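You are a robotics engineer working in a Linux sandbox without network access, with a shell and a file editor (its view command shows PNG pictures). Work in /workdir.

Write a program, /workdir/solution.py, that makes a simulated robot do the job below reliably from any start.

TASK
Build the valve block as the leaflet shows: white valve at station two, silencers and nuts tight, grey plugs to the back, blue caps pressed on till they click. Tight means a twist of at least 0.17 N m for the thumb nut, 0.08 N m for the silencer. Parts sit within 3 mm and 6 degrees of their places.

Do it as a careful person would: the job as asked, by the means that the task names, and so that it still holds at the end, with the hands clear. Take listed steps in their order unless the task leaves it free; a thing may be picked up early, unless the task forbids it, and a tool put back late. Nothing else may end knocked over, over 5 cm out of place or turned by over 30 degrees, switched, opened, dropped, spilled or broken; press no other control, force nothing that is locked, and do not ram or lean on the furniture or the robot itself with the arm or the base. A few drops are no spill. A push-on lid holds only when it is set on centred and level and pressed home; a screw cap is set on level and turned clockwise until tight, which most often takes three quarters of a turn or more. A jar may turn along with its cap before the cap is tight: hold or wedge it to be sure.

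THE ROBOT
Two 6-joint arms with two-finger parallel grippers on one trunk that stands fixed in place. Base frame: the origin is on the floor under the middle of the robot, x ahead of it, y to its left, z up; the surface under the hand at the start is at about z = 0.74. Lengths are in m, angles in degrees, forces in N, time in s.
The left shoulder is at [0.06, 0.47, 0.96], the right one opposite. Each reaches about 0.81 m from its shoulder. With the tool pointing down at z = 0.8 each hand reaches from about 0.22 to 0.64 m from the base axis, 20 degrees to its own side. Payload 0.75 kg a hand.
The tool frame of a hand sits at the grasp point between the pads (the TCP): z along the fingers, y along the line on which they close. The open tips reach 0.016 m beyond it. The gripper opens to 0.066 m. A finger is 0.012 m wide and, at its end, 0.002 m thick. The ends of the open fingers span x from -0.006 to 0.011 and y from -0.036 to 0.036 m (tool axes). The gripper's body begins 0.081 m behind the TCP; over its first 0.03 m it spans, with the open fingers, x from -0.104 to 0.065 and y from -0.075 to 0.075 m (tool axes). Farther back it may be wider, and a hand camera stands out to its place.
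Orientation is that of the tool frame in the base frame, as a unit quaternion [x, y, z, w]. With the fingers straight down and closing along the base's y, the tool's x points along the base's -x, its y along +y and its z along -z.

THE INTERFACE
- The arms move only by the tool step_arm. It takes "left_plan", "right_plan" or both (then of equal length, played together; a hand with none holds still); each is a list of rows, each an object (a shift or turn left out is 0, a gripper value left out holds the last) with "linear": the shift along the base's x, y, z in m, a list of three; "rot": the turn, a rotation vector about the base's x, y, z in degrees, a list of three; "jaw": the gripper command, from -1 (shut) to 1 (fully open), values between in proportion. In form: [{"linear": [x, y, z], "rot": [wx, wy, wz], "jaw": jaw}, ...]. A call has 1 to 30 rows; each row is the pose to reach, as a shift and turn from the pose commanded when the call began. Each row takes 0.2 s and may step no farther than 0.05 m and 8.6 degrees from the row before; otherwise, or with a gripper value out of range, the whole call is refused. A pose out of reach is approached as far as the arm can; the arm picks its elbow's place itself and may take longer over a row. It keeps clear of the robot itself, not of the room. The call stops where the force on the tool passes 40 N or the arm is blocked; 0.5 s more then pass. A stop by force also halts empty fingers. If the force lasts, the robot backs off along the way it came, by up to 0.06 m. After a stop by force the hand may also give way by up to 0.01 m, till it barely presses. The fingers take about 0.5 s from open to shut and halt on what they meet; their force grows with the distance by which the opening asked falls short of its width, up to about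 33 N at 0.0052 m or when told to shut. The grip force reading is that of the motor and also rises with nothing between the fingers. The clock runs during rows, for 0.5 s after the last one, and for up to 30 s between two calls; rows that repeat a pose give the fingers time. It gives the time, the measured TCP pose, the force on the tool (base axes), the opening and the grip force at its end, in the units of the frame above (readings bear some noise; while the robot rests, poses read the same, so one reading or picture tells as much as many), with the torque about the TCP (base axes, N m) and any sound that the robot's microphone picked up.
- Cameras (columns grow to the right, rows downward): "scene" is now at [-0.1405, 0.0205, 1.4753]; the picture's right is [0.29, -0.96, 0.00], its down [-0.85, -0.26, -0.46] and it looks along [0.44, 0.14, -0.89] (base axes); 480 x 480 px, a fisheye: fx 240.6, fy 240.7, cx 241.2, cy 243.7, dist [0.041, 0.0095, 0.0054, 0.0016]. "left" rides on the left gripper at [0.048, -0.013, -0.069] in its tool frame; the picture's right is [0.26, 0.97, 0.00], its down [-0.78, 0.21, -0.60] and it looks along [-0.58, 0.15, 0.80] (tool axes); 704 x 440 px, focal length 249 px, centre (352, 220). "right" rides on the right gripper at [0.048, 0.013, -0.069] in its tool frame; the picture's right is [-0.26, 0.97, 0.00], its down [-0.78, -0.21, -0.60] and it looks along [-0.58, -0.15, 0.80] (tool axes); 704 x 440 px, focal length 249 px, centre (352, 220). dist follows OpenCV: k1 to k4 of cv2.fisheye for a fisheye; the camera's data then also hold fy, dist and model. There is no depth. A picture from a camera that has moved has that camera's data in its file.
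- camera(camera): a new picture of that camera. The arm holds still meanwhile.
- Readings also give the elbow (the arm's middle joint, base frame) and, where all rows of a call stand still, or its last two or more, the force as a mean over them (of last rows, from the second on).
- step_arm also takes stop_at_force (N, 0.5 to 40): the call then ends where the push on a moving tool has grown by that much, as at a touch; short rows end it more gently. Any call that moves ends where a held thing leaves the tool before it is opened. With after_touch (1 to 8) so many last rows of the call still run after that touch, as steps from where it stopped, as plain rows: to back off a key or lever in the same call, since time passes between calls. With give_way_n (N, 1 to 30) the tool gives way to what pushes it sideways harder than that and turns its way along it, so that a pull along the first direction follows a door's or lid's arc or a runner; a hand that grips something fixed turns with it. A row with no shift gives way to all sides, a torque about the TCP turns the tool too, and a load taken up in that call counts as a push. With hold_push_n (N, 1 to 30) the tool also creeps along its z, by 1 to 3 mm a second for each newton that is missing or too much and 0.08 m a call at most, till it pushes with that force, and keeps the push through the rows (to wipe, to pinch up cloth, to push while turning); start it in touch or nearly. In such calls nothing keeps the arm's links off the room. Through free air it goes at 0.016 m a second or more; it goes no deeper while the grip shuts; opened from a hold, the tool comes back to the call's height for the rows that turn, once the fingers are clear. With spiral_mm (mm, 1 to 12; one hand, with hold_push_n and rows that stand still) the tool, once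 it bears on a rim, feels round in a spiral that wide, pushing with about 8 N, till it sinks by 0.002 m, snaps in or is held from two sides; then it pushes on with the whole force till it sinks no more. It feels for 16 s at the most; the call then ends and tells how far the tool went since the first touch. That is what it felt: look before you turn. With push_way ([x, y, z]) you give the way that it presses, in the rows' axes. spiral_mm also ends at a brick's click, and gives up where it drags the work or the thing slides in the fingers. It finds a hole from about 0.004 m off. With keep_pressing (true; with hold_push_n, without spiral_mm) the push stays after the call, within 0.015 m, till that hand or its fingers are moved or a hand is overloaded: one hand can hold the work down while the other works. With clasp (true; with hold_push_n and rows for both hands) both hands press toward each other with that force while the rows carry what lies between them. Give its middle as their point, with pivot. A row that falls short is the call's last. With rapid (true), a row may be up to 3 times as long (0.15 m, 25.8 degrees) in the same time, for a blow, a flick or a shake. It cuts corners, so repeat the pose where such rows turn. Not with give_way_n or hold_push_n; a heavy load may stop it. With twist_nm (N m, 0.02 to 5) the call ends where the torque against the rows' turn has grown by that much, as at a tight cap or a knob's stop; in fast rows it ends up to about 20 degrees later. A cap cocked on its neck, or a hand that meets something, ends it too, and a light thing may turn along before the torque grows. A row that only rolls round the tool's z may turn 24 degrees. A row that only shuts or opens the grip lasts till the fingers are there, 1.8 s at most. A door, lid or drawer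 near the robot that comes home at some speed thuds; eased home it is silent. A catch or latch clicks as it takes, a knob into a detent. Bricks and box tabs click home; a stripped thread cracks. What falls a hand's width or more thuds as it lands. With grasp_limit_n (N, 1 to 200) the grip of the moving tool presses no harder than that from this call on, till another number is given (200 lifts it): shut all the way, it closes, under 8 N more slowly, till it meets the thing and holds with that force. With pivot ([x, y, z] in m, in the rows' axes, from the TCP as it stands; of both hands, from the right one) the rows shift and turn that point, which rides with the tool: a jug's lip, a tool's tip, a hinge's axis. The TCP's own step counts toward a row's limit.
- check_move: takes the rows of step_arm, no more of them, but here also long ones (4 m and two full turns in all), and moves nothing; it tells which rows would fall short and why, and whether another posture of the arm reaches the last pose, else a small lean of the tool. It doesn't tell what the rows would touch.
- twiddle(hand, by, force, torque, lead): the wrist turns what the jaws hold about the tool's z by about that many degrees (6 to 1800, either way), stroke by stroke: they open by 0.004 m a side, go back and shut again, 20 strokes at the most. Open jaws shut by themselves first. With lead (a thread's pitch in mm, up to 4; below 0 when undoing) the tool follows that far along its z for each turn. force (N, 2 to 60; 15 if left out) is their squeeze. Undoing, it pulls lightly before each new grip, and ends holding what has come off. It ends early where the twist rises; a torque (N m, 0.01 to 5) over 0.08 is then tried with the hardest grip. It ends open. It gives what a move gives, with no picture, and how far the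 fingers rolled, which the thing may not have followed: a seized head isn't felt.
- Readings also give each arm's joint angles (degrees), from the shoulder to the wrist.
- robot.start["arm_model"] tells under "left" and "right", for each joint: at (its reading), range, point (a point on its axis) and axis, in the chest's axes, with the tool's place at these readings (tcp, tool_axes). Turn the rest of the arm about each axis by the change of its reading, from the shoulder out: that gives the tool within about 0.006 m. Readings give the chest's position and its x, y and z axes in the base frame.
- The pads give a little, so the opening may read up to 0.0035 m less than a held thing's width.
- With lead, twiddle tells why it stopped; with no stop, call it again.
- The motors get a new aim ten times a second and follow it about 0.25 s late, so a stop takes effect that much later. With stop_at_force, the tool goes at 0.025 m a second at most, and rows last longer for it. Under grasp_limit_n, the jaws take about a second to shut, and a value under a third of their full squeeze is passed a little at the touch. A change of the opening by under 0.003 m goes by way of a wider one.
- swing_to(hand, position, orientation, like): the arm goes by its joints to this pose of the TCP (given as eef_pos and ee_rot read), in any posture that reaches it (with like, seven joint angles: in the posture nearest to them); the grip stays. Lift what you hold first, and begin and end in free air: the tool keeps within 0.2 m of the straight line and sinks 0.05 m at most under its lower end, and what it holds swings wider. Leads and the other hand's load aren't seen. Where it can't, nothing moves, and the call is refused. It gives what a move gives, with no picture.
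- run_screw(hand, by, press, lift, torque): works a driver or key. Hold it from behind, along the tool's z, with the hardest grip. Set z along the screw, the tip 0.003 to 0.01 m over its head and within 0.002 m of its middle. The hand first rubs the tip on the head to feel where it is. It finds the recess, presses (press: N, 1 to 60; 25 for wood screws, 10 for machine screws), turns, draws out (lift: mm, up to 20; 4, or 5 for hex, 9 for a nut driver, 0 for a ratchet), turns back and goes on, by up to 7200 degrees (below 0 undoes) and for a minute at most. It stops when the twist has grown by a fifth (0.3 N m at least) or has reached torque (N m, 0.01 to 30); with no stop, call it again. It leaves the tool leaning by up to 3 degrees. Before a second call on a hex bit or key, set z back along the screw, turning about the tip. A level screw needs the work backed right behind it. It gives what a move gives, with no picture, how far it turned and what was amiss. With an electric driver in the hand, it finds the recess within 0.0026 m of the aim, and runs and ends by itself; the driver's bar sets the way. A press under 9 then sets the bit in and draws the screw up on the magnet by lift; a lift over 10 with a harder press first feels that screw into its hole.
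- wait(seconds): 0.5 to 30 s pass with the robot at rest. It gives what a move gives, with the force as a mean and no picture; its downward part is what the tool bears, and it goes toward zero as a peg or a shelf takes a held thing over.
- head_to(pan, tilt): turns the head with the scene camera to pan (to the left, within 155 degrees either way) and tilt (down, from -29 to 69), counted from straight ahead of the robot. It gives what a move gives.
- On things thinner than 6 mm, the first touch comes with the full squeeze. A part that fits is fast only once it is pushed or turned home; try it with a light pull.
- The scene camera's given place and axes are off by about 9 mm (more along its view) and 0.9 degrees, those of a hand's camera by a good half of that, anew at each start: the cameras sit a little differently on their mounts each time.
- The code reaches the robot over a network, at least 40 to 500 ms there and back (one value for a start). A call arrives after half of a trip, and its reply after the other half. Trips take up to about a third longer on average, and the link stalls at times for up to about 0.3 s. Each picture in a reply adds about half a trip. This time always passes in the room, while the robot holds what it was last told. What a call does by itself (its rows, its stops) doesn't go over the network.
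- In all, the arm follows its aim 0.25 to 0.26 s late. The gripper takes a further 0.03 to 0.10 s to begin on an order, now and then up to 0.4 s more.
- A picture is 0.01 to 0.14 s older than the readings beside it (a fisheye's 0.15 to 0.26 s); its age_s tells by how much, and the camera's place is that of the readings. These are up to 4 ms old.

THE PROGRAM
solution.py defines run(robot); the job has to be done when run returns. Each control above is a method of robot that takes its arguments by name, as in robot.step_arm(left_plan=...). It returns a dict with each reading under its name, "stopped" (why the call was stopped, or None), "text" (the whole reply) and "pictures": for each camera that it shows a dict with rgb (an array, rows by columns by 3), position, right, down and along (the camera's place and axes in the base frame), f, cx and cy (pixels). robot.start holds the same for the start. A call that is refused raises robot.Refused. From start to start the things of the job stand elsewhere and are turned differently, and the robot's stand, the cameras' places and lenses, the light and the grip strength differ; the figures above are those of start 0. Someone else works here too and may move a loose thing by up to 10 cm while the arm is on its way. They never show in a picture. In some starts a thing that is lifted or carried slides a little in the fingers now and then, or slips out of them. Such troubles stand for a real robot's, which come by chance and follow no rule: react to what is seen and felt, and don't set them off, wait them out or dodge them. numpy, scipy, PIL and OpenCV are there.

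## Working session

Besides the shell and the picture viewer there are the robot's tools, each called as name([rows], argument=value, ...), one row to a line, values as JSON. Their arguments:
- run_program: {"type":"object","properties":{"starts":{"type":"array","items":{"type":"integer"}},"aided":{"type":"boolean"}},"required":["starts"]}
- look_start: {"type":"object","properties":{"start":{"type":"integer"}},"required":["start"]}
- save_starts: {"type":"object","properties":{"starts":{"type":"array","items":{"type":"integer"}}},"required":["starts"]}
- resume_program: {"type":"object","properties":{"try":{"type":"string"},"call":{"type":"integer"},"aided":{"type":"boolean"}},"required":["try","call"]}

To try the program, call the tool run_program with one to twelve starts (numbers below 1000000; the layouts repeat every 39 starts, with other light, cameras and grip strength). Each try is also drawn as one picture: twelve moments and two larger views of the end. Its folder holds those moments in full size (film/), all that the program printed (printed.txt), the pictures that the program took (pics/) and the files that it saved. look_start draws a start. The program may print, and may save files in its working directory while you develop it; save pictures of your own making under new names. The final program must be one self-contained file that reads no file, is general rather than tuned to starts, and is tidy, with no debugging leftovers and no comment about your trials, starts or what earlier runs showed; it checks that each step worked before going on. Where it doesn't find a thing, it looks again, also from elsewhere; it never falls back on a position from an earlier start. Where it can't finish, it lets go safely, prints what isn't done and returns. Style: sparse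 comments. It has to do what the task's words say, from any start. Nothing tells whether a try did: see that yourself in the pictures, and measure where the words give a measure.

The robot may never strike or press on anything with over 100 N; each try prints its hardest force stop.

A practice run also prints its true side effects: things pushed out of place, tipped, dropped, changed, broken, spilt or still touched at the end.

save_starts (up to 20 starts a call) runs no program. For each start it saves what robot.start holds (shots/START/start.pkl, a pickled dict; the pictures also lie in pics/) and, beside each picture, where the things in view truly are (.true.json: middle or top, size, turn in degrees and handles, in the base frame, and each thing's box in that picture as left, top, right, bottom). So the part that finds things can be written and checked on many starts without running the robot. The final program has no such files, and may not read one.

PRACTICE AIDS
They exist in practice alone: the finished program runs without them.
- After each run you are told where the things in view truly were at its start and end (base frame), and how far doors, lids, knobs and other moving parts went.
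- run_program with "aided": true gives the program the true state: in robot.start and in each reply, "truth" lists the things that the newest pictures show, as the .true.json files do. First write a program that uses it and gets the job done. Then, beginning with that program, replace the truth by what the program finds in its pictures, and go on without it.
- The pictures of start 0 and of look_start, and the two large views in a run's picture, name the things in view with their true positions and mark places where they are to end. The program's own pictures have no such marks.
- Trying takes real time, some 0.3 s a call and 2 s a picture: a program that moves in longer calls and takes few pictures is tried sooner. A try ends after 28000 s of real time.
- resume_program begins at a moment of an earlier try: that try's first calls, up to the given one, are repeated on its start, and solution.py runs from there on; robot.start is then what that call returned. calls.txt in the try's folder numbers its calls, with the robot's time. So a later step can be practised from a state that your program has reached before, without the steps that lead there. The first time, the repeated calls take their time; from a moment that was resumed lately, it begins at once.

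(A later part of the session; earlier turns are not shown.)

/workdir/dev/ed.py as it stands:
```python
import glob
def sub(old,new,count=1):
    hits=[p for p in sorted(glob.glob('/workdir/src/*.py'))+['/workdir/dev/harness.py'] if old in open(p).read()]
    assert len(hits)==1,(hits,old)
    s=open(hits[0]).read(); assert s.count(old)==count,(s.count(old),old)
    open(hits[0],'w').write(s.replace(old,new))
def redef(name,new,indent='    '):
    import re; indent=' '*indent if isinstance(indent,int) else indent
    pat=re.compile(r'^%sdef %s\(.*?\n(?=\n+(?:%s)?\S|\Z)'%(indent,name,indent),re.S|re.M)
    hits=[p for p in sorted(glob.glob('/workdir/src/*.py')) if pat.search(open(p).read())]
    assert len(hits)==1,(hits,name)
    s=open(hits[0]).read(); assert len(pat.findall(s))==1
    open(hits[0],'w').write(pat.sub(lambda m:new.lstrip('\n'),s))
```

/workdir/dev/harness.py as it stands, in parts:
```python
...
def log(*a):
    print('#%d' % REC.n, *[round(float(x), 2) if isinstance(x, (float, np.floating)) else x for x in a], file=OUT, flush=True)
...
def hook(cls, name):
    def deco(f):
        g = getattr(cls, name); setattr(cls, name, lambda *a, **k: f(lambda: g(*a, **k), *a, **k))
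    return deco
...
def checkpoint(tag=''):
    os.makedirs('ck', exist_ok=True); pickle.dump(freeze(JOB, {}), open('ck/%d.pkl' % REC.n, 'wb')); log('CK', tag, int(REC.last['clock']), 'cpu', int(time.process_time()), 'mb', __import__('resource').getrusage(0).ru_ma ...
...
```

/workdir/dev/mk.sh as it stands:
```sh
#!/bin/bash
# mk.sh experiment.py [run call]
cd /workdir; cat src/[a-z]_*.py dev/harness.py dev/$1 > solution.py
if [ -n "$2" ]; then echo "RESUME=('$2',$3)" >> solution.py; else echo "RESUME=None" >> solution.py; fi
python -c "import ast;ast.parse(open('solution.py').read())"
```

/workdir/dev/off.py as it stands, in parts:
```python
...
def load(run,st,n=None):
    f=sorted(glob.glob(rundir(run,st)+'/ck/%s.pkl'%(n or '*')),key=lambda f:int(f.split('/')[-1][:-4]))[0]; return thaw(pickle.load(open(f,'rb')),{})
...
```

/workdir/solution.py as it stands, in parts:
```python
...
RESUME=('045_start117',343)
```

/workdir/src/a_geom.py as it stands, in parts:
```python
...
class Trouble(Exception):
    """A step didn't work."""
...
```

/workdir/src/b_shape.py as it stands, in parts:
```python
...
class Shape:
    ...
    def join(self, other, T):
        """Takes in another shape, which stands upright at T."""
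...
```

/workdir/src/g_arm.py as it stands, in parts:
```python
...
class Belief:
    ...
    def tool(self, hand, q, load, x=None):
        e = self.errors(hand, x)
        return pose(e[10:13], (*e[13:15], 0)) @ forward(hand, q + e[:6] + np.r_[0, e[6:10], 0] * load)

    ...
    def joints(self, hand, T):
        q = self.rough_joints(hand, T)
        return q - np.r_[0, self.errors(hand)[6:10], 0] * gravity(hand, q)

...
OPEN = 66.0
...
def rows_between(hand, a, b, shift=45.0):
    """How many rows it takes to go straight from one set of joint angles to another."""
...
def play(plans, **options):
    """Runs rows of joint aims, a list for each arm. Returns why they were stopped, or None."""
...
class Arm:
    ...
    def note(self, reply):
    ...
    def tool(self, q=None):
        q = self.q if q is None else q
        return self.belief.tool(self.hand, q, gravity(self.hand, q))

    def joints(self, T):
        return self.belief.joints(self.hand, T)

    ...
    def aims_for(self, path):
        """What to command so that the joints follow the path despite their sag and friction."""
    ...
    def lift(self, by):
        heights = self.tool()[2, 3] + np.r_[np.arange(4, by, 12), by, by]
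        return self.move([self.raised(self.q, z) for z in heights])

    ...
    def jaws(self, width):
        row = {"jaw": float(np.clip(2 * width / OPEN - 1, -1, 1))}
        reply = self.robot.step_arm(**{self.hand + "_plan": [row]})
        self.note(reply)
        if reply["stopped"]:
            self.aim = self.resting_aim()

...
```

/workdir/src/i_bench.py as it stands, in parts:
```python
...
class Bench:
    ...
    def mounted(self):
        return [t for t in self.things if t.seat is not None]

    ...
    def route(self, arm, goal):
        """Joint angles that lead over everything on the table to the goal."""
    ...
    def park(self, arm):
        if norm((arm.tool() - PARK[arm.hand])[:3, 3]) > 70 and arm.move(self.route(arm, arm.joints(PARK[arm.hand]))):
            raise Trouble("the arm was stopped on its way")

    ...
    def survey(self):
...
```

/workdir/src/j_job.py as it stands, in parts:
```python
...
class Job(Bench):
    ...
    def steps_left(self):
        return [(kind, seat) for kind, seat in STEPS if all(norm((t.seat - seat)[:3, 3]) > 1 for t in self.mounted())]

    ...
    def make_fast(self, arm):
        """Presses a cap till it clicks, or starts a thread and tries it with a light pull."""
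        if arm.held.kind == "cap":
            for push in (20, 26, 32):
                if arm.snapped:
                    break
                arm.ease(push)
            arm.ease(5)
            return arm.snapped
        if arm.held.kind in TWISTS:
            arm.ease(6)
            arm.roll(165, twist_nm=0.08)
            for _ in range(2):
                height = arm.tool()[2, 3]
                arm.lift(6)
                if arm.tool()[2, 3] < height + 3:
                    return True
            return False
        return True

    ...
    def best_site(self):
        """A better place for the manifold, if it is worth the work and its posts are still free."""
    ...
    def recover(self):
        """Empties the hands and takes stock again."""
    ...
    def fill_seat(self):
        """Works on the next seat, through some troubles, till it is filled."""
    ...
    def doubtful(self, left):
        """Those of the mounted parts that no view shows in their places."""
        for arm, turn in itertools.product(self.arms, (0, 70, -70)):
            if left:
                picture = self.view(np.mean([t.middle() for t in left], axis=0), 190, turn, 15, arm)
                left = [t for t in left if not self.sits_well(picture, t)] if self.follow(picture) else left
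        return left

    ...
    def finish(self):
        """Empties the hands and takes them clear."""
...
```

```bash
cd /workdir/dev; python - <<'E'
import pickle,glob,numpy as np
free=[]
for d in sorted(glob.glob('/workdir/runs/04[135]*/log.pkl')):
    L=pickle.load(open(d,'rb')); C={c['n']:c for c in L['log']}; ms=L['moves']; out=[]
    z=lambda m:C[m['n']]['r'][m['hand']+'_eef_pos'][2]*1000
    for i,m in enumerate(ms[:-3]):
        if C[m['n']]['k'].get('twist_nm')==0.08:
            s='%s %.1f/%.0f'%(m['held'][0],z(ms[i+1])-z(m),ms[i+1]['force'][2])
            if ms[i+2]['held']: s+=' %.1f/%.0f'%(z(ms[i+2])-z(ms[i+1]),ms[i+2]['force'][2])
            if ms[i+3]['held']: s+=' NO'
            out.append(s)
    print(d.split('/')[-2][2:].replace('_start',':'),' | '.join(out))
E
```

```text
1:24 s 1.6/-15 | s 0.6/-15 | n 2.2/-15 | n 0.2/-15
1:25 s 0.4/-16 | s 2.9/-15 | n 3.6/-14 17.1/-6 NO
1:27 s 6.8/-6 17.7/-7 NO | s 0.1/-14 | s -0.3/-16 | n 0.0/-16 | n -0.3/-17
1:29 s 0.2/-15 | s 0.4/-16 | n 2.7/-19 | n -0.2/-14
1:30 s 0.6/-16 | s 0.2/-15 | n 2.2/-18 | n 1.7/-16
1:32 s 0.1/-15 | s 12.6/-4 18.7/-6 NO | s 0.4/-13 | n 1.7/-21 | n 2.4/-15
1:33 s -0.1/-16 | s 1.7/-15 | n 0.3/-18 | n 0.3/-16
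1:34 s 1.7/-16 | s 2.0/-16
1:35 s 0.5/-16 | s 0.5/-18 | n 0.5/-17 | n 0.2/-20
3:22 s 1.4/-15 | s 0.3/-16 | n 0.4/-16 | n 1.8/-17
3:26 s 2.3/-15 | s 0.2/-18 | n 0.9/-20 | n 0.2/-20
3:28 s 2.4/-16 | s 0.2/-16
3:36 s 0.3/-15 | s 0.5/-15 | n 1.5/-16 | n 0.6/-19
3:37 s 0.3/-15 | s 1.3/-16 | n 0.8/-20 | n 0.9/-19
3:47 s 3.6/-14 0.9/-16 | s 1.4/-16
3:53 s 0.8/-15 | s 0.5/-15
3:55 s 2.5/-14 | s 0.3/-17 | n 0.7/-19 | n 0.7/-21
3:56 s 1.0/-19 | s 2.6/-12 | n 1.3/-18 | n 13.6/-3 0.7/-5
3:58 s 0.5/-16 | s 4.3/-13 1.3/-16 | n 1.6/-18 | n 2.5/-11
3:59 s 4.2/-5 3.8/-5 NO | s 0.7/-16 | s 1.0/-16 | n 1.1/-21 | n 0.9/-18
3:66 s 0.4/-16 | s 0.0/-15 | n 1.5/-15 | n 1.9/-16
5:117 s 0.6/-16 | s 0.5/-12 | n 2.8/-16 | n 2.4/-14
5:118 s 6.2/-14 2.8/-16 | s 1.4/-17 | n 4.2/-17 8.0/-4 NO | n 2.4/-18 | n 0.3/-18
5:119 s 1.3/-13 | s 1.6/-18 | n 4.2/-17 3.1/-16 NO | n 1.6/-14 | n 0.4/-17
5:120 s 1.8/-14 | s 0.0/-15 | n 1.1/-18 | n 0.6/-17
5:121 s 8.2/-5 8.0/-5 NO | s 0.3/-15 | s 0.7/-16 | n 3.9/-14 0.8/-17 | n 3.1/-17 0.9/-18
5:122 s 0.5/-14 | s 2.0/-13 | n 2.4/-20 | n 0.6/-18
5:123 s 0.3/-16 | s 0.3/-15 | n 0.3/-20 | n 0.5/-20
5:124 s 0.0/-16 | s 0.3/-18 | n 2.2/-18 | n 1.6/-18
5:126 s 0.2/-17 | s 1.5/-16 | n 0.3/-20 | n 0.7/-17
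5:127 s 4.2/-14 1.3/-15 | s 0.0/-15 | n 2.6/-17 | n 2.9/-18
5:128 s 0.2/-16 | s 0.6/-16 | n 0.4/-21 | n 1.1/-18
5:129 s 1.5/-15 | s -0.2/-14 | n 0.9/-19 | n 0.7/-19
```

```bash
cd /workdir/dev; python - <<'E'
from ed import *
sub('''            for _ in range(2):
                height = arm.tool()[2, 3]
                arm.lift(6)
                if arm.tool()[2, 3] < height + 3:
                    return True
            return False
''','''            height = arm.tool()[2, 3]
            arm.lift(6)
            return -arm.force[2] > 8 + (arm.tool()[2, 3] - height) / 2
''')
E
cat > ex4.py <<'E'
DROP = dict(rng=None, fresh=False)
@hook(Job, 'pick')
def _(go, s, arm, t, g):
    r = go(); DROP['fresh'] = r; return r
@hook(Bench, 'travel')
def _(go, s, arm, T):
    rng = DROP['rng']
    fresh, DROP['fresh'] = DROP['fresh'], False
    if not (fresh and arm.held and rng.random() < 0.3 / (1 + 3 * DROP.get(len(s.steps_left()), 0))): return go()
    DROP[len(s.steps_left())] = DROP.get(len(s.steps_left()), 0) + 1
    for other in s.arms:
        if other is not arm: s.park(other)
    aims = arm.aims_for(s.route(arm, arm.joints(T))); rows = [arm.aim]
    for aim in aims: rows += list(np.linspace(rows[-1], aim, rows_between(arm.hand, rows[-1], aim) + 1)[1:])
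    rows = (rows[1:] + rows[-1:] * 4)[:rng.integers(2, len(rows) + 4)]
    if len(rows) > 30: play({arm: rows[:-20]}); rows = rows[-20:]
    plan = arm.rows(rows); plan[-2]['jaw'] = float(min(1, 2 * (arm.width + 7) / OPEN - 1))
    arm.note(REC.step_arm(**{arm.hand + '_plan': plan})); arm.aim = rows[-1]; arm.jaws(0)
    log('DROP', arm.held.kind, arm.tool()[:3, 3].round()); checkpoint('drop')
    raise Trouble('dropped')
def main(job):
    DROP['rng'] = np.random.default_rng(int(abs(job.arms[0].mount[0, 3]) * 1e6))
    if not RESUME: job.survey(); job.site = job.best_site()
    try:
        while job.steps_left(): job.fill_seat()
        checkpoint('end')
        log('DOUBTFUL', [t.kind for t in job.doubtful(job.mounted())])
    except Trouble: pass
    job.finish()
print = lambda *a: None
E
cat > ex5.py <<'E'
def main(job):
    job.recover(); job.fill_seat(); job.finish()
E
./mk.sh ex4.py
```

```text
(no output)
```

run_program(starts=[130,132,135,138,140,148,152,155,146,145,150,141], aided=true)

```text
start 130: the program crashed; ended at 31 s after 12 calls; force stops 0; side effects: none; picture: runs/047_start130/film.png
truly, at the start (base frame, m): valve manifold middle [0.51, 0.007, 0.785], turned -81.0 degrees; seal plate middle [0.563, -0.339, 0.757], turned -106.0 degrees; clamp bar middle [0.496, -0.319, 0.76], turned -106.0 degrees; solenoid valve middle [0.667, 0.257, 0.772], turned 110.0 degrees; valve coil middle [0.377, 0.161, 0.754], turned -170.0 degrees; solenoid valve middle [0.516, 0.219, 0.772], turned 120.0 degrees; valve coil middle [0.527, 0.42, 0.754], turned 59.0 degrees; solenoid valve middle [0.476, 0.355, 0.772], turned 132.0 degrees; valve coil middle [0.326, 0.012, 0.754], turned -163.0 degrees; solenoid valve middle [0.642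, 0.389, 0.772], turned -137.0 degrees; valve coil middle [0.443, 0.285, 0.754], turned 34.0 degrees; coil cap middle [0.342, 0.271, 0.746], turned 142.0 degrees; coil cap middle [0.391, 0.241, 0.746], turned -145.0 degrees; coil cap middle [0.389, 0.047, 0.746], turned -1.0 degrees; coil cap middle [0.388, -0.078, 0.746], turned 29.0 degrees; thumb nut middle [0.294, -0.111, 0.747], turned -60.0 degrees
truly, at the end (base frame, m): valve manifold middle [0.51, 0.007, 0.785], turned -81.0 degrees; seal plate middle [0.563, -0.339, 0.757], turned -106.0 degrees; clamp bar middle [0.496, -0.319, 0.76], turned -106.0 degrees; solenoid valve middle [0.667, 0.257, 0.772], turned 110.0 degrees; valve coil middle [0.377, 0.161, 0.754], turned -170.0 degrees; solenoid valve middle [0.516, 0.219, 0.772], turned 120.0 degrees; valve coil middle [0.527, 0.42, 0.754], turned 59.0 degrees; solenoid valve middle [0.476, 0.355, 0.772], turned 132.0 degrees; valve coil middle [0.326, 0.012, 0.754], turned -163.0 degrees; valve coil middle [0.443, 0.285, 0.754], turned 34.0 degrees; coil cap middle [0.388, -0.078, 0.746], turned 29.0 degrees; thumb nut middle [0.353, -0.129, 0.747], turned -86.0 degrees; silencer middle [0.358, -0.289, 0.759], turned -108.0 degrees; leaflet middle [0.77, -0.019, 0.873], turned -85.0 degrees; silencer holder middle [0.296, -0.21, 0.747], turned -102.0 degrees
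Traceback (most recent call last):
  File "solution.py", line 2201, in run
    main(JOB)
    ~~~~^^^^^
  File "solution.py", line 2228, in main
    if not RESUME: job.survey(); job.site = job.best_site()
                   ~~~~~~~~~~^^
  File "solution.py", line 1465, in survey
    self.calibrate(views, pictures)
    ~~~~~~~~~~~~~~^^^^^^^^^^^^^^^^^
  File "solution.py", line 2096, in <lambda>
    g = getattr(cls, name); setattr(cls, name, lambda *a, **k: f(lambda: g(*a, **k), *a, **k))
                                                               ~^^^^^^^^^^^^^^^^^^^^^^^^^^^^^
  File "solution.py", line 2117, in _
    r = go(); log('CAL', r, s.belief.errors(ps[0].arm.hand)[:6].round(1)); return r
              ~~~^^^^^^^^^^^^^^^^^^^^^^^^^^^^^^^^^^^^^^^^^^^^^^^^^^^^^^^^
  File "solution.py", line 2043, in log
    print('#%d' % REC.n, *[round(float(x), 2) if isinstance(x, (float, np.floating)) else x for x in a], file=OUT, flush=True)
    ~~~~~^^^^^^^^^^^^^^^^^^^^^^^^^^^^^^^^^^^^^^^^^^^^^^^^^^^^^^^^^^^^^^^^^^^^^^^^^^^^^^^^^^^^^^^^^^^^^^^^^^^^^^^^^^^^^^^^^^^^^
TypeError: <lambda>() got an unexpected keyword argument 'file'

During handling of the above exception, another exception occurred:

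Traceback (most recent call last):
  File "solution.py", line 2203, in run
    log(traceback.format_exc()); print(traceback.format_exc()[-500:])
    ~~~^^^^^^^^^^^^^^^^^^^^^^^^
  File "solution.py", line 2043, in log
    print('#%d' % REC.n, *[round(float(x), 2) if isinstance(x, (float, np.floating)) else x for x in a], file=OUT, flush=True)
    ~~~~~^^^^^^^^^^^^^^^^^^^^^^^^^^^^^^^^^^^^^^^^^^^^^^^^^^^^^^^^^^^^^^^^^^^^^^^^^^^^^^^^^^^^^^^^^^^^^^^^^^^^^^^^^^^^^^^^^^^^^
TypeError: <lambda>() got an unexpected keyword argument 'file'

start 132: the program crashed; ended at 30 s after 12 calls; force stops 0; side effects: none; picture: runs/047_start132/film.png
truly, at the start (base frame, m): valve manifold middle [0.483, 0.051, 0.785], turned -90.0 degrees; seal plate middle [0.569, -0.287, 0.757], turned -82.0 degrees; clamp bar middle [0.499, -0.297, 0.76], turned -82.0 degrees; solenoid valve middle [0.569, 0.305, 0.772], turned -13.0 degrees; valve coil middle [0.612, 0.08, 0.754], turned 42.0 degrees; solenoid valve middle [0.6, 0.223, 0.772], turned 105.0 degrees; valve coil middle [0.331, 0.114, 0.754], turned 157.0 degrees; solenoid valve middle [0.669, 0.379, 0.772], turned -60.0 degrees; valve coil middle [0.416, 0.239, 0.754], turned 98.0 degrees; solenoid valve middle [0.438, 0.39, 0.772], turned -127.0 degrees; valve coil middle [0.295, 0.294, 0.754], turned -55.0 degrees; coil cap middle [0.286, 0.186, 0.746], turned -152.0 degrees; coil cap middle [0.391, 0.119, 0.746], turned 6.0 degrees; coil cap middle [0.374, 0.018, 0.746], turned 1.0 degrees; coil cap middle [0.29, 0.034, 0.746], turned 11.0 degrees; thumb nut middle [0.324, -0.057, 0.747], turned 123.0 degrees
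truly, at the end (base frame, m): valve manifold middle [0.483, 0.051, 0.785], turned -90.0 degrees; seal plate middle [0.569, -0.287, 0.757], turned -82.0 degrees; clamp bar middle [0.499, -0.297, 0.76], turned -82.0 degrees; solenoid valve middle [0.569, 0.305, 0.772], turned -13.0 degrees; valve coil middle [0.612, 0.08, 0.754], turned 42.0 degrees; solenoid valve middle [0.6, 0.223, 0.772], turned 105.0 degrees; valve coil middle [0.331, 0.114, 0.754], turned 157.0 degrees; solenoid valve middle [0.669, 0.379, 0.772], turned -60.0 degrees; valve coil middle [0.416, 0.239, 0.754], turned 98.0 degrees; solenoid valve middle [0.438, 0.39, 0.772], turned -127.0 degrees; valve coil middle [0.295, 0.294, 0.754], turned -55.0 degrees; coil cap middle [0.374, 0.018, 0.746], turned 1.0 degrees; thumb nut middle [0.324, -0.057, 0.747], turned 123.0 degrees; thumb nut middle [0.361, -0.114, 0.747], turned -153.0 degrees; silencer middle [0.39, -0.337, 0.759], turned -85.0 degrees; leaflet middle [0.807, 0.078, 0.873], turned -89.0 degrees
Traceback (most recent call last):
  File "solution.py", line 2201, in run
    main(JOB)
    ~~~~^^^^^
  File "solution.py", line 2228, in main
    if not RESUME: job.survey(); job.site = job.best_site()
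                   ~~~~~~~~~~^^
  File "solution.py", line 1465, in survey
    self.calibrate(views, pictures)
    ~~~~~~~~~~~~~~^^^^^^^^^^^^^^^^^
  File "solution.py", line 2096, in <lambda>
    g = getattr(cls, name); setattr(cls, name, lambda *a, **k: f(lambda: g(*a, **k), *a, **k))
                                                               ~^^^^^^^^^^^^^^^^^^^^^^^^^^^^^
  File "solution.py", line 2117, in _
    r = go(); log('CAL', r, s.belief.errors(ps[0].arm.hand)[:6].round(1)); return r
              ~~~^^^^^^^^^^^^^^^^^^^^^^^^^^^^^^^^^^^^^^^^^^^^^^^^^^^^^^^^
  File "solution.py", line 2043, in log
    print('#%d' % REC.n, *[round(float(x), 2) if isinstance(x, (float, np.floating)) else x for x in a], file=OUT, flush=True)
    ~~~~~^^^^^^^^^^^^^^^^^^^^^^^^^^^^^^^^^^^^^^^^^^^^^^^^^^^^^^^^^^^^^^^^^^^^^^^^^^^^^^^^^^^^^^^^^^^^^^^^^^^^^^^^^^^^^^^^^^^^^
TypeError: <lambda>() got an unexpected keyword argument 'file'

During handling of the above exception, another exception occurred:

Traceback (most recent call last):
  File "solution.py", line 2203, in run
    log(traceback.format_exc()); print(traceback.format_exc()[-500:])
    ~~~^^^^^^^^^^^^^^^^^^^^^^^^
  File "solution.py", line 2043, in log
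    print('#%d' % REC.n, *[round(float(x), 2) if isinstance(x, (float, np.floating)) else x for x in a], file=OUT, flush=True)
    ~~~~~^^^^^^^^^^^^^^^^^^^^^^^^^^^^^^^^^^^^^^^^^^^^^^^^^^^^^^^^^^^^^^^^^^^^^^^^^^^^^^^^^^^^^^^^^^^^^^^^^^^^^^^^^^^^^^^^^^^^^
TypeError: <lambda>() got an unexpected keyword argument 'file'

start 135: the program crashed; ended at 27 s after 12 calls; force stops 0; side effects: none; picture: runs/047_start135/film.png
truly, at the start (base frame, m): valve manifold middle [0.553, 0.051, 0.785], turned -74.0 degrees; seal plate middle [0.604, -0.247, 0.757], turned -86.0 degrees; clamp bar middle [0.535, -0.252, 0.76], turned -86.0 degrees; solenoid valve middle [0.574, 0.286, 0.772], turned -55.0 degrees; valve coil middle [0.619, 0.346, 0.754], turned 51.0 degrees; solenoid valve middle [0.447, 0.249, 0.772], turned -88.0 degrees; valve coil middle [0.332, 0.312, 0.754], turned -26.0 degrees; solenoid valve middle [0.53, 0.432, 0.772], turned -91.0 degrees; valve coil middle [0.495, 0.319, 0.754], turned -35.0 degrees; solenoid valve middle [0.685, 0.41, 0.772], turned 127.0 degrees; valve coil middle [0.283, 0.145, 0.754], turned 41.0 degrees; coil cap middle [0.409, 0.065, 0.746], turned -98.0 degrees; coil cap middle [0.387, 0.123, 0.746], turned 120.0 degrees; coil cap middle [0.379, -0.013, 0.746], turned 107.0 degrees; coil cap middle [0.36, 0.052, 0.746], turned -32.0 degrees; thumb nut middle [0.309, -0.069, 0.747], turned -5.0 degrees
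truly, at the end (base frame, m): valve manifold middle [0.553, 0.051, 0.785], turned -74.0 degrees; seal plate middle [0.604, -0.247, 0.757], turned -86.0 degrees; clamp bar middle [0.535, -0.252, 0.76], turned -86.0 degrees; solenoid valve middle [0.574, 0.286, 0.772], turned -55.0 degrees; valve coil middle [0.619, 0.346, 0.754], turned 51.0 degrees; solenoid valve middle [0.447, 0.249, 0.772], turned -88.0 degrees; valve coil middle [0.332, 0.312, 0.754], turned -26.0 degrees; solenoid valve middle [0.53, 0.432, 0.772], turned -91.0 degrees; valve coil middle [0.495, 0.319, 0.754], turned -35.0 degrees; solenoid valve middle [0.685, 0.41, 0.772], turned 127.0 degrees; valve coil middle [0.283, 0.145, 0.754], turned 41.0 degrees; silencer middle [0.473, -0.278, 0.759], turned 120.0 degrees; leaflet middle [0.779, 0.109, 0.873], turned -94.0 degrees; silencer holder middle [0.4, -0.175, 0.747], turned -90.0 degrees; ribbed rest middle [0.58, -0.248, 0.747], turned -86.0 degrees
Traceback (most recent call last):
  File "solution.py", line 2201, in run
    main(JOB)
    ~~~~^^^^^
  File "solution.py", line 2228, in main
    if not RESUME: job.survey(); job.site = job.best_site()
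                   ~~~~~~~~~~^^
  File "solution.py", line 1465, in survey
    self.calibrate(views, pictures)
    ~~~~~~~~~~~~~~^^^^^^^^^^^^^^^^^
  File "solution.py", line 2096, in <lambda>
    g = getattr(cls, name); setattr(cls, name, lambda *a, **k: f(lambda: g(*a, **k), *a, **k))
                                                               ~^^^^^^^^^^^^^^^^^^^^^^^^^^^^^
  File "solution.py", line 2117, in _
    r = go(); log('CAL', r, s.belief.errors(ps[0].arm.hand)[:6].round(1)); return r
              ~~~^^^^^^^^^^^^^^^^^^^^^^^^^^^^^^^^^^^^^^^^^^^^^^^^^^^^^^^^
  File "solution.py", line 2043, in log
    print('#%d' % REC.n, *[round(float(x), 2) if isinstance(x, (float, np.floating)) else x for x in a], file=OUT, flush=True)
    ~~~~~^^^^^^^^^^^^^^^^^^^^^^^^^^^^^^^^^^^^^^^^^^^^^^^^^^^^^^^^^^^^^^^^^^^^^^^^^^^^^^^^^^^^^^^^^^^^^^^^^^^^^^^^^^^^^^^^^^^^^
TypeError: <lambda>() got an unexpected keyword argument 'file'

During handling of the above exception, another exception occurred:

Traceback (most recent call last):
  File "solution.py", line 2203, in run
    log(traceback.format_exc()); print(traceback.format_exc()[-500:])
    ~~~^^^^^^^^^^^^^^^^^^^^^^^^
  File "solution.py", line 2043, in log
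    print('#%d' % REC.n, *[round(float(x), 2) if isinstance(x, (float, np.floating)) else x for x in a], file=OUT, flush=True)
    ~~~~~^^^^^^^^^^^^^^^^^^^^^^^^^^^^^^^^^^^^^^^^^^^^^^^^^^^^^^^^^^^^^^^^^^^^^^^^^^^^^^^^^^^^^^^^^^^^^^^^^^^^^^^^^^^^^^^^^^^^^
TypeError: <lambda>() got an unexpected keyword argument 'file'

start 138: the program crashed; ended at 28 s after 12 calls; force stops 0; side effects: none; picture: runs/047_start138/film.png
truly, at the start (base frame, m): valve manifold middle [0.567, 0.047, 0.785], turned -90.0 degrees; seal plate middle [0.589, -0.254, 0.757], turned -95.0 degrees; clamp bar middle [0.519, -0.249, 0.76], turned -95.0 degrees; solenoid valve middle [0.715, 0.32, 0.772], turned 76.0 degrees; valve coil middle [0.721, 0.241, 0.754], turned -45.0 degrees; solenoid valve middle [0.571, 0.276, 0.772], turned -65.0 degrees; valve coil middle [0.53, 0.58, 0.754], turned -59.0 degrees; solenoid valve middle [0.533, 0.401, 0.772], turned 61.0 degrees; valve coil middle [0.389, 0.329, 0.754], turned -38.0 degrees; solenoid valve middle [0.707, 0.402, 0.772], turned -6.0 degrees; valve coil middle [0.476, 0.325, 0.754], turned -127.0 degrees; coil cap middle [0.371, 0.193, 0.746], turned -88.0 degrees; coil cap middle [0.426, 0.186, 0.746], turned 127.0 degrees; coil cap middle [0.343, 0.106, 0.746], turned 52.0 degrees; coil cap middle [0.427, 0.069, 0.746], turned 72.0 degrees; thumb nut middle [0.437, 0.02, 0.747], turned -104.0 degrees
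truly, at the end (base frame, m): valve manifold middle [0.567, 0.047, 0.785], turned -90.0 degrees; seal plate middle [0.589, -0.254, 0.757], turned -95.0 degrees; clamp bar middle [0.519, -0.249, 0.76], turned -95.0 degrees; solenoid valve middle [0.715, 0.32, 0.772], turned 76.0 degrees; valve coil middle [0.721, 0.241, 0.754], turned -45.0 degrees; solenoid valve middle [0.571, 0.276, 0.772], turned -65.0 degrees; valve coil middle [0.53, 0.58, 0.754], turned -59.0 degrees; solenoid valve middle [0.533, 0.401, 0.772], turned 61.0 degrees; valve coil middle [0.389, 0.329, 0.754], turned -38.0 degrees; solenoid valve middle [0.707, 0.402, 0.772], turned -6.0 degrees; valve coil middle [0.476, 0.325, 0.754], turned -127.0 degrees; silencer middle [0.32, -0.131, 0.748], turned 99.0 degrees; silencer holder middle [0.376, -0.153, 0.747], turned -86.0 degrees; leaflet middle [0.808, -0.041, 0.873], turned -105.0 degrees; ribbed rest middle [0.564, -0.252, 0.747], turned -95.0 degrees
Traceback (most recent call last):
  File "solution.py", line 2201, in run
    main(JOB)
    ~~~~^^^^^
  File "solution.py", line 2228, in main
    if not RESUME: job.survey(); job.site = job.best_site()
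                   ~~~~~~~~~~^^
  File "solution.py", line 1465, in survey
    self.calibrate(views, pictures)
    ~~~~~~~~~~~~~~^^^^^^^^^^^^^^^^^
  File "solution.py", line 2096, in <lambda>
    g = getattr(cls, name); setattr(cls, name, lambda *a, **k: f(lambda: g(*a, **k), *a, **k))
                                                               ~^^^^^^^^^^^^^^^^^^^^^^^^^^^^^
  File "solution.py", line 2117, in _
    r = go(); log('CAL', r, s.belief.errors(ps[0].arm.hand)[:6].round(1)); return r
              ~~~^^^^^^^^^^^^^^^^^^^^^^^^^^^^^^^^^^^^^^^^^^^^^^^^^^^^^^^^
  File "solution.py", line 2043, in log
    print('#%d' % REC.n, *[round(float(x), 2) if isinstance(x, (float, np.floating)) else x for x in a], file=OUT, flush=True)
    ~~~~~^^^^^^^^^^^^^^^^^^^^^^^^^^^^^^^^^^^^^^^^^^^^^^^^^^^^^^^^^^^^^^^^^^^^^^^^^^^^^^^^^^^^^^^^^^^^^^^^^^^^^^^^^^^^^^^^^^^^^
TypeError: <lambda>() got an unexpected keyword argument 'file'

During handling of the above exception, another exception occurred:

Traceback (most recent call last):
  File "solution.py", line 2203, in run
    log(traceback.format_exc()); print(traceback.format_exc()[-500:])
    ~~~^^^^^^^^^^^^^^^^^^^^^^^^
  File "solution.py", line 2043, in log
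    print('#%d' % REC.n, *[round(float(x), 2) if isinstance(x, (float, np.floating)) else x for x in a], file=OUT, flush=True)
    ~~~~~^^^^^^^^^^^^^^^^^^^^^^^^^^^^^^^^^^^^^^^^^^^^^^^^^^^^^^^^^^^^^^^^^^^^^^^^^^^^^^^^^^^^^^^^^^^^^^^^^^^^^^^^^^^^^^^^^^^^^
TypeError: <lambda>() got an unexpected keyword argument 'file'

start 140: the program crashed; ended at 26 s after 12 calls; force stops 0; side effects: none; picture: runs/047_start140/film.png
truly, at the start (base frame, m): valve manifold middle [0.524, -0.041, 0.785], turned -91.0 degrees; seal plate middle [0.645, -0.321, 0.757], turned -79.0 degrees; clamp bar middle [0.576, -0.335, 0.76], turned -79.0 degrees; solenoid valve middle [0.555, 0.22, 0.772], turned 125.0 degrees; valve coil middle [0.446, 0.356, 0.754], turned 59.0 degrees; solenoid valve middle [0.648, 0.139, 0.772], turned 9.0 degrees; valve coil middle [0.661, 0.06, 0.754], turned 174.0 degrees; solenoid valve middle [0.621, 0.299, 0.772], turned 60.0 degrees; valve coil middle [0.48, 0.219, 0.754], turned 79.0 degrees; solenoid valve middle [0.802, 0.326, 0.772], turned 164.0 degrees; valve coil middle [0.33, 0.089, 0.754], turned 178.0 degrees; coil cap middle [0.417, 0.083, 0.746], turned -94.0 degrees; coil cap middle [0.404, 0.016, 0.746], turned -163.0 degrees; coil cap middle [0.335, -0.081, 0.746], turned -118.0 degrees; coil cap middle [0.377, -0.083, 0.746], turned -31.0 degrees; thumb nut middle [0.438, -0.205, 0.747], turned 174.0 degrees
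truly, at the end (base frame, m): valve manifold middle [0.524, -0.041, 0.785], turned -91.0 degrees; seal plate middle [0.645, -0.321, 0.757], turned -79.0 degrees; clamp bar middle [0.576, -0.335, 0.76], turned -79.0 degrees; solenoid valve middle [0.555, 0.22, 0.772], turned 125.0 degrees; valve coil middle [0.446, 0.356, 0.754], turned 59.0 degrees; solenoid valve middle [0.648, 0.139, 0.772], turned 9.0 degrees; valve coil middle [0.661, 0.06, 0.754], turned 174.0 degrees; valve coil middle [0.48, 0.219, 0.754], turned 79.0 degrees; solenoid valve middle [0.802, 0.326, 0.772], turned 164.0 degrees; valve coil middle [0.33, 0.089, 0.754], turned 178.0 degrees; coil cap middle [0.404, 0.016, 0.746], turned -163.0 degrees; coil cap middle [0.335, -0.081, 0.746], turned -118.0 degrees; coil cap middle [0.377, -0.083, 0.746], turned -31.0 degrees; thumb nut middle [0.438, -0.205, 0.747], turned 174.0 degrees; silencer middle [0.391, -0.219, 0.748], turned 111.0 degrees; thumb nut middle [0.426, -0.139, 0.747], turned 147.0 degrees
Traceback (most recent call last):
  File "solution.py", line 2201, in run
    main(JOB)
    ~~~~^^^^^
  File "solution.py", line 2228, in main
    if not RESUME: job.survey(); job.site = job.best_site()
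                   ~~~~~~~~~~^^
  File "solution.py", line 1465, in survey
    self.calibrate(views, pictures)
    ~~~~~~~~~~~~~~^^^^^^^^^^^^^^^^^
  File "solution.py", line 2096, in <lambda>
    g = getattr(cls, name); setattr(cls, name, lambda *a, **k: f(lambda: g(*a, **k), *a, **k))
                                                               ~^^^^^^^^^^^^^^^^^^^^^^^^^^^^^
  File "solution.py", line 2117, in _
    r = go(); log('CAL', r, s.belief.errors(ps[0].arm.hand)[:6].round(1)); return r
              ~~~^^^^^^^^^^^^^^^^^^^^^^^^^^^^^^^^^^^^^^^^^^^^^^^^^^^^^^^^
  File "solution.py", line 2043, in log
    print('#%d' % REC.n, *[round(float(x), 2) if isinstance(x, (float, np.floating)) else x for x in a], file=OUT, flush=True)
    ~~~~~^^^^^^^^^^^^^^^^^^^^^^^^^^^^^^^^^^^^^^^^^^^^^^^^^^^^^^^^^^^^^^^^^^^^^^^^^^^^^^^^^^^^^^^^^^^^^^^^^^^^^^^^^^^^^^^^^^^^^
TypeError: <lambda>() got an unexpected keyword argument 'file'

During handling of the above exception, another exception occurred:

Traceback (most recent call last):
  File "solution.py", line 2203, in run
    log(traceback.format_exc()); print(traceback.format_exc()[-500:])
    ~~~^^^^^^^^^^^^^^^^^^^^^^^^
  File "solution.py", line 2043, in log
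    print('#%d' % REC.n, *[round(float(x), 2) if isinstance(x, (float, np.floating)) else x for x in a], file=OUT, flush=True)
    ~~~~~^^^^^^^^^^^^^^^^^^^^^^^^^^^^^^^^^^^^^^^^^^^^^^^^^^^^^^^^^^^^^^^^^^^^^^^^^^^^^^^^^^^^^^^^^^^^^^^^^^^^^^^^^^^^^^^^^^^^^
TypeError: <lambda>() got an unexpected keyword argument 'file'

start 148: the program crashed; ended at 33 s after 12 calls; force stops 0; side effects: none; picture: runs/047_start148/film.png
truly, at the start (base frame, m): valve manifold middle [0.41, -0.016, 0.785], turned -96.0 degrees; seal plate middle [0.492, -0.345, 0.757], turned -90.0 degrees; clamp bar middle [0.422, -0.345, 0.76], turned -90.0 degrees; solenoid valve middle [0.64, 0.174, 0.772], turned 69.0 degrees; valve coil middle [0.518, -0.039, 0.754], turned 135.0 degrees; solenoid valve middle [0.484, 0.206, 0.772], turned -159.0 degrees; valve coil middle [0.565, 0.203, 0.754], turned 15.0 degrees; solenoid valve middle [0.472, 0.322, 0.772], turned 137.0 degrees; valve coil middle [0.521, 0.121, 0.754], turned -177.0 degrees; solenoid valve middle [0.388, 0.264, 0.772], turned 10.0 degrees; valve coil middle [0.332, 0.255, 0.754], turned -84.0 degrees; coil cap middle [0.318, 0.054, 0.746], turned 79.0 degrees; thumb nut middle [0.337, -0.211, 0.747], turned -72.0 degrees; silencer middle [0.272, -0.251, 0.766], turned 66.0 degrees; silencer middle [0.361, -0.292, 0.759], turned 144.0 degrees; silencer holder middle [0.262, -0.274, 0.747], turned -114.0 degrees
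truly, at the end (base frame, m): valve manifold middle [0.41, -0.016, 0.785], turned -96.0 degrees; seal plate middle [0.492, -0.345, 0.757], turned -90.0 degrees; clamp bar middle [0.422, -0.345, 0.76], turned -90.0 degrees; solenoid valve middle [0.64, 0.174, 0.772], turned 69.0 degrees; valve coil middle [0.518, -0.039, 0.754], turned 135.0 degrees; solenoid valve middle [0.484, 0.206, 0.772], turned -159.0 degrees; valve coil middle [0.565, 0.203, 0.754], turned 15.0 degrees; solenoid valve middle [0.472, 0.322, 0.772], turned 137.0 degrees; valve coil middle [0.521, 0.121, 0.754], turned -177.0 degrees; solenoid valve middle [0.388, 0.264, 0.772], turned 10.0 degrees; valve coil middle [0.332, 0.255, 0.754], turned -84.0 degrees; coil cap middle [0.279, -0.05, 0.746], turned 90.0 degrees; thumb nut middle [0.337, -0.211, 0.747], turned -72.0 degrees; silencer middle [0.272, -0.251, 0.766], turned 66.0 degrees; silencer middle [0.361, -0.292, 0.759], turned 144.0 degrees; silencer holder middle [0.262, -0.274, 0.747], turned -114.0 degrees
Traceback (most recent call last):
  File "solution.py", line 2201, in run
    main(JOB)
    ~~~~^^^^^
  File "solution.py", line 2228, in main
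    if not RESUME: job.survey(); job.site = job.best_site()
                   ~~~~~~~~~~^^
  File "solution.py", line 1465, in survey
    self.calibrate(views, pictures)
    ~~~~~~~~~~~~~~^^^^^^^^^^^^^^^^^
  File "solution.py", line 2096, in <lambda>
    g = getattr(cls, name); setattr(cls, name, lambda *a, **k: f(lambda: g(*a, **k), *a, **k))
                                                               ~^^^^^^^^^^^^^^^^^^^^^^^^^^^^^
  File "solution.py", line 2117, in _
    r = go(); log('CAL', r, s.belief.errors(ps[0].arm.hand)[:6].round(1)); return r
              ~~~^^^^^^^^^^^^^^^^^^^^^^^^^^^^^^^^^^^^^^^^^^^^^^^^^^^^^^^^
  File "solution.py", line 2043, in log
    print('#%d' % REC.n, *[round(float(x), 2) if isinstance(x, (float, np.floating)) else x for x in a], file=OUT, flush=True)
    ~~~~~^^^^^^^^^^^^^^^^^^^^^^^^^^^^^^^^^^^^^^^^^^^^^^^^^^^^^^^^^^^^^^^^^^^^^^^^^^^^^^^^^^^^^^^^^^^^^^^^^^^^^^^^^^^^^^^^^^^^^
TypeError: <lambda>() got an unexpected keyword argument 'file'

During handling of the above exception, another exception occurred:

Traceback (most recent call last):
  File "solution.py", line 2203, in run
    log(traceback.format_exc()); print(traceback.format_exc()[-500:])
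    ~~~^^^^^^^^^^^^^^^^^^^^^^^^
  File "solution.py", line 2043, in log
    print('#%d' % REC.n, *[round(float(x), 2) if isinstance(x, (float, np.floating)) else x for x in a], file=OUT, flush=True)
    ~~~~~^^^^^^^^^^^^^^^^^^^^^^^^^^^^^^^^^^^^^^^^^^^^^^^^^^^^^^^^^^^^^^^^^^^^^^^^^^^^^^^^^^^^^^^^^^^^^^^^^^^^^^^^^^^^^^^^^^^^^
TypeError: <lambda>() got an unexpected keyword argument 'file'

start 152: the program crashed; ended at 27 s after 12 calls; force stops 0; side effects: none; picture: runs/047_start152/film.png
truly, at the start (base frame, m): valve manifold middle [0.502, -0.2, 0.785], turned -93.0 degrees; seal plate middle [0.577, -0.481, 0.757], turned -82.0 degrees; clamp bar middle [0.508, -0.49, 0.76], turned -82.0 degrees; solenoid valve middle [0.533, 0.011, 0.772], turned 130.0 degrees; valve coil middle [0.325, 0.159, 0.754], turned -61.0 degrees; solenoid valve middle [0.61, 0.052, 0.772], turned -61.0 degrees; valve coil middle [0.33, 0.054, 0.754], turned -26.0 degrees; solenoid valve middle [0.544, 0.112, 0.772], turned -19.0 degrees; valve coil middle [0.37, 0.254, 0.754], turned -106.0 degrees; solenoid valve middle [0.555, 0.241, 0.772], turned -137.0 degrees; valve coil middle [0.429, 0.023, 0.754], turned 172.0 degrees; coil cap middle [0.357, -0.027, 0.746], turned 113.0 degrees; coil cap middle [0.36, -0.151, 0.746], turned -138.0 degrees; coil cap middle [0.393, -0.083, 0.746], turned 107.0 degrees; thumb nut middle [0.296, -0.167, 0.747], turned 25.0 degrees; silencer middle [0.295, -0.254, 0.759], turned 96.0 degrees
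truly, at the end (base frame, m): valve manifold middle [0.502, -0.2, 0.785], turned -93.0 degrees; seal plate middle [0.577, -0.481, 0.757], turned -82.0 degrees; clamp bar middle [0.508, -0.49, 0.76], turned -82.0 degrees; solenoid valve middle [0.533, 0.011, 0.772], turned 130.0 degrees; valve coil middle [0.325, 0.159, 0.754], turned -61.0 degrees; solenoid valve middle [0.61, 0.052, 0.772], turned -61.0 degrees; valve coil middle [0.33, 0.054, 0.754], turned -26.0 degrees; solenoid valve middle [0.544, 0.112, 0.772], turned -19.0 degrees; valve coil middle [0.37, 0.254, 0.754], turned -106.0 degrees; solenoid valve middle [0.555, 0.241, 0.772], turned -137.0 degrees; valve coil middle [0.429, 0.023, 0.754], turned 172.0 degrees; silencer middle [0.295, -0.254, 0.759], turned 96.0 degrees; thumb nut middle [0.363, -0.237, 0.747], turned -168.0 degrees; silencer middle [0.314, -0.41, 0.759], turned 56.0 degrees; silencer holder middle [0.4, -0.425, 0.747], turned -90.0 degrees; ribbed rest middle [0.553, -0.484, 0.747], turned -82.0 degrees
Traceback (most recent call last):
  File "solution.py", line 2201, in run
    main(JOB)
    ~~~~^^^^^
  File "solution.py", line 2228, in main
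    if not RESUME: job.survey(); job.site = job.best_site()
                   ~~~~~~~~~~^^
  File "solution.py", line 1465, in survey
    self.calibrate(views, pictures)
    ~~~~~~~~~~~~~~^^^^^^^^^^^^^^^^^
  File "solution.py", line 2096, in <lambda>
    g = getattr(cls, name); setattr(cls, name, lambda *a, **k: f(lambda: g(*a, **k), *a, **k))
                                                               ~^^^^^^^^^^^^^^^^^^^^^^^^^^^^^
  File "solution.py", line 2117, in _
    r = go(); log('CAL', r, s.belief.errors(ps[0].arm.hand)[:6].round(1)); return r
              ~~~^^^^^^^^^^^^^^^^^^^^^^^^^^^^^^^^^^^^^^^^^^^^^^^^^^^^^^^^
  File "solution.py", line 2043, in log
    print('#%d' % REC.n, *[round(float(x), 2) if isinstance(x, (float, np.floating)) else x for x in a], file=OUT, flush=True)
    ~~~~~^^^^^^^^^^^^^^^^^^^^^^^^^^^^^^^^^^^^^^^^^^^^^^^^^^^^^^^^^^^^^^^^^^^^^^^^^^^^^^^^^^^^^^^^^^^^^^^^^^^^^^^^^^^^^^^^^^^^^
TypeError: <lambda>() got an unexpected keyword argument 'file'

During handling of the above exception, another exception occurred:

Traceback (most recent call last):
  File "solution.py", line 2203, in run
    log(traceback.format_exc()); print(traceback.format_exc()[-500:])
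    ~~~^^^^^^^^^^^^^^^^^^^^^^^^
  File "solution.py", line 2043, in log
    print('#%d' % REC.n, *[round(float(x), 2) if isinstance(x, (float, np.floating)) else x for x in a], file=OUT, flush=True)
    ~~~~~^^^^^^^^^^^^^^^^^^^^^^^^^^^^^^^^^^^^^^^^^^^^^^^^^^^^^^^^^^^^^^^^^^^^^^^^^^^^^^^^^^^^^^^^^^^^^^^^^^^^^^^^^^^^^^^^^^^^^
TypeError: <lambda>() got an unexpected keyword argument 'file'

start 155: the program crashed; ended at 27 s after 12 calls; force stops 0; side effects: none; picture: runs/047_start155/film.png
truly, at the start (base frame, m): valve manifold middle [0.541, -0.029, 0.785], turned -93.0 degrees; seal plate middle [0.681, -0.353, 0.757], turned -92.0 degrees; clamp bar middle [0.611, -0.351, 0.76], turned -92.0 degrees; solenoid valve middle [0.458, 0.256, 0.772], turned -120.0 degrees; valve coil middle [0.425, 0.348, 0.754], turned 27.0 degrees; solenoid valve middle [0.666, 0.194, 0.772], turned -33.0 degrees; valve coil middle [0.548, 0.241, 0.754], turned 108.0 degrees; solenoid valve middle [0.608, 0.361, 0.772], turned -134.0 degrees; valve coil middle [0.329, 0.186, 0.754], turned 140.0 degrees; solenoid valve middle [0.636, 0.47, 0.772], turned -10.0 degrees; valve coil middle [0.643, 0.052, 0.754], turned 78.0 degrees; coil cap middle [0.438, 0.195, 0.746], turned 105.0 degrees; coil cap middle [0.432, -0.064, 0.746], turned -9.0 degrees; coil cap middle [0.416, -0.006, 0.746], turned -68.0 degrees; coil cap middle [0.325, -0.029, 0.746], turned 83.0 degrees; thumb nut middle [0.394, -0.155, 0.747], turned 112.0 degrees
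truly, at the end (base frame, m): valve manifold middle [0.541, -0.029, 0.785], turned -93.0 degrees; seal plate middle [0.681, -0.353, 0.757], turned -92.0 degrees; clamp bar middle [0.611, -0.351, 0.76], turned -92.0 degrees; solenoid valve middle [0.458, 0.256, 0.772], turned -120.0 degrees; valve coil middle [0.425, 0.348, 0.754], turned 27.0 degrees; solenoid valve middle [0.666, 0.194, 0.772], turned -33.0 degrees; valve coil middle [0.548, 0.241, 0.754], turned 108.0 degrees; solenoid valve middle [0.608, 0.361, 0.772], turned -134.0 degrees; valve coil middle [0.329, 0.186, 0.754], turned 140.0 degrees; valve coil middle [0.643, 0.052, 0.754], turned 78.0 degrees; coil cap middle [0.432, -0.064, 0.746], turned -9.0 degrees; coil cap middle [0.416, -0.006, 0.746], turned -68.0 degrees; thumb nut middle [0.394, -0.155, 0.747], turned 112.0 degrees; thumb nut middle [0.384, -0.243, 0.747], turned -168.0 degrees; silencer holder middle [0.45, -0.275, 0.747], turned -90.0 degrees; leaflet middle [0.831, 0.016, 0.873], turned -86.0 degrees
Traceback (most recent call last):
  File "solution.py", line 2201, in run
    main(JOB)
    ~~~~^^^^^
  File "solution.py", line 2228, in main
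    if not RESUME: job.survey(); job.site = job.best_site()
                   ~~~~~~~~~~^^
  File "solution.py", line 1465, in survey
    self.calibrate(views, pictures)
    ~~~~~~~~~~~~~~^^^^^^^^^^^^^^^^^
  File "solution.py", line 2096, in <lambda>
    g = getattr(cls, name); setattr(cls, name, lambda *a, **k: f(lambda: g(*a, **k), *a, **k))
                                                               ~^^^^^^^^^^^^^^^^^^^^^^^^^^^^^
  File "solution.py", line 2117, in _
    r = go(); log('CAL', r, s.belief.errors(ps[0].arm.hand)[:6].round(1)); return r
              ~~~^^^^^^^^^^^^^^^^^^^^^^^^^^^^^^^^^^^^^^^^^^^^^^^^^^^^^^^^
  File "solution.py", line 2043, in log
    print('#%d' % REC.n, *[round(float(x), 2) if isinstance(x, (float, np.floating)) else x for x in a], file=OUT, flush=True)
    ~~~~~^^^^^^^^^^^^^^^^^^^^^^^^^^^^^^^^^^^^^^^^^^^^^^^^^^^^^^^^^^^^^^^^^^^^^^^^^^^^^^^^^^^^^^^^^^^^^^^^^^^^^^^^^^^^^^^^^^^^^
TypeError: <lambda>() got an unexpected keyword argument 'file'

During handling of the above exception, another exception occurred:

Traceback (most recent call last):
  File "solution.py", line 2203, in run
    log(traceback.format_exc()); print(traceback.format_exc()[-500:])
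    ~~~^^^^^^^^^^^^^^^^^^^^^^^^
  File "solution.py", line 2043, in log
    print('#%d' % REC.n, *[round(float(x), 2) if isinstance(x, (float, np.floating)) else x for x in a], file=OUT, flush=True)
    ~~~~~^^^^^^^^^^^^^^^^^^^^^^^^^^^^^^^^^^^^^^^^^^^^^^^^^^^^^^^^^^^^^^^^^^^^^^^^^^^^^^^^^^^^^^^^^^^^^^^^^^^^^^^^^^^^^^^^^^^^^
TypeError: <lambda>() got an unexpected keyword argument 'file'

start 146: the program crashed; ended at 28 s after 12 calls; force stops 0; side effects: none; picture: runs/047_start146/film.png
truly, at the start (base frame, m): valve manifold middle [0.535, -0.084, 0.785], turned 80.0 degrees; seal plate middle [0.581, -0.38, 0.757], turned -77.0 degrees; clamp bar middle [0.513, -0.396, 0.76], turned -77.0 degrees; solenoid valve middle [0.49, 0.217, 0.772], turned 61.0 degrees; valve coil middle [0.35, 0.144, 0.754], turned -114.0 degrees; solenoid valve middle [0.612, 0.131, 0.772], turned -159.0 degrees; valve coil middle [0.458, 0.157, 0.754], turned -160.0 degrees; solenoid valve middle [0.625, 0.365, 0.772], turned 58.0 degrees; valve coil middle [0.295, 0.35, 0.754], turned -156.0 degrees; solenoid valve middle [0.511, 0.364, 0.772], turned -82.0 degrees; valve coil middle [0.623, 0.197, 0.754], turned -50.0 degrees; coil cap middle [0.355, 0.078, 0.746], turned 102.0 degrees; coil cap middle [0.367, -0.011, 0.746], turned -80.0 degrees; coil cap middle [0.4, -0.089, 0.746], turned 93.0 degrees; coil cap middle [0.333, -0.085, 0.746], turned -111.0 degrees; thumb nut middle [0.394, -0.154, 0.747], turned 124.0 degrees
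truly, at the end (base frame, m): valve manifold middle [0.535, -0.084, 0.785], turned 80.0 degrees; seal plate middle [0.581, -0.38, 0.757], turned -77.0 degrees; clamp bar middle [0.513, -0.396, 0.76], turned -77.0 degrees; solenoid valve middle [0.49, 0.217, 0.772], turned 61.0 degrees; valve coil middle [0.35, 0.144, 0.754], turned -114.0 degrees; solenoid valve middle [0.612, 0.131, 0.772], turned -159.0 degrees; valve coil middle [0.458, 0.157, 0.754], turned -160.0 degrees; valve coil middle [0.295, 0.35, 0.754], turned -156.0 degrees; solenoid valve middle [0.511, 0.364, 0.772], turned -82.0 degrees; coil cap middle [0.4, -0.089, 0.746], turned 93.0 degrees; thumb nut middle [0.394, -0.154, 0.747], turned 124.0 degrees; silencer middle [0.372, -0.227, 0.759], turned 151.0 degrees; thumb nut middle [0.337, -0.186, 0.747], turned 91.0 degrees; silencer middle [0.349, -0.291, 0.759], turned -25.0 degrees; leaflet middle [0.777, 0.05, 0.873], turned -91.0 degrees; silencer holder middle [0.4, -0.325, 0.747], turned -90.0 degrees
Traceback (most recent call last):
  File "solution.py", line 2201, in run
    main(JOB)
    ~~~~^^^^^
  File "solution.py", line 2228, in main
    if not RESUME: job.survey(); job.site = job.best_site()
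                   ~~~~~~~~~~^^
  File "solution.py", line 1465, in survey
    self.calibrate(views, pictures)
    ~~~~~~~~~~~~~~^^^^^^^^^^^^^^^^^
  File "solution.py", line 2096, in <lambda>
    g = getattr(cls, name); setattr(cls, name, lambda *a, **k: f(lambda: g(*a, **k), *a, **k))
                                                               ~^^^^^^^^^^^^^^^^^^^^^^^^^^^^^
  File "solution.py", line 2117, in _
    r = go(); log('CAL', r, s.belief.errors(ps[0].arm.hand)[:6].round(1)); return r
              ~~~^^^^^^^^^^^^^^^^^^^^^^^^^^^^^^^^^^^^^^^^^^^^^^^^^^^^^^^^
  File "solution.py", line 2043, in log
    print('#%d' % REC.n, *[round(float(x), 2) if isinstance(x, (float, np.floating)) else x for x in a], file=OUT, flush=True)
    ~~~~~^^^^^^^^^^^^^^^^^^^^^^^^^^^^^^^^^^^^^^^^^^^^^^^^^^^^^^^^^^^^^^^^^^^^^^^^^^^^^^^^^^^^^^^^^^^^^^^^^^^^^^^^^^^^^^^^^^^^^
TypeError: <lambda>() got an unexpected keyword argument 'file'

During handling of the above exception, another exception occurred:

Traceback (most recent call last):
  File "solution.py", line 2203, in run
    log(traceback.format_exc()); print(traceback.format_exc()[-500:])
    ~~~^^^^^^^^^^^^^^^^^^^^^^^^
  File "solution.py", line 2043, in log
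    print('#%d' % REC.n, *[round(float(x), 2) if isinstance(x, (float, np.floating)) else x for x in a], file=OUT, flush=True)
    ~~~~~^^^^^^^^^^^^^^^^^^^^^^^^^^^^^^^^^^^^^^^^^^^^^^^^^^^^^^^^^^^^^^^^^^^^^^^^^^^^^^^^^^^^^^^^^^^^^^^^^^^^^^^^^^^^^^^^^^^^^
TypeError: <lambda>() got an unexpected keyword argument 'file'

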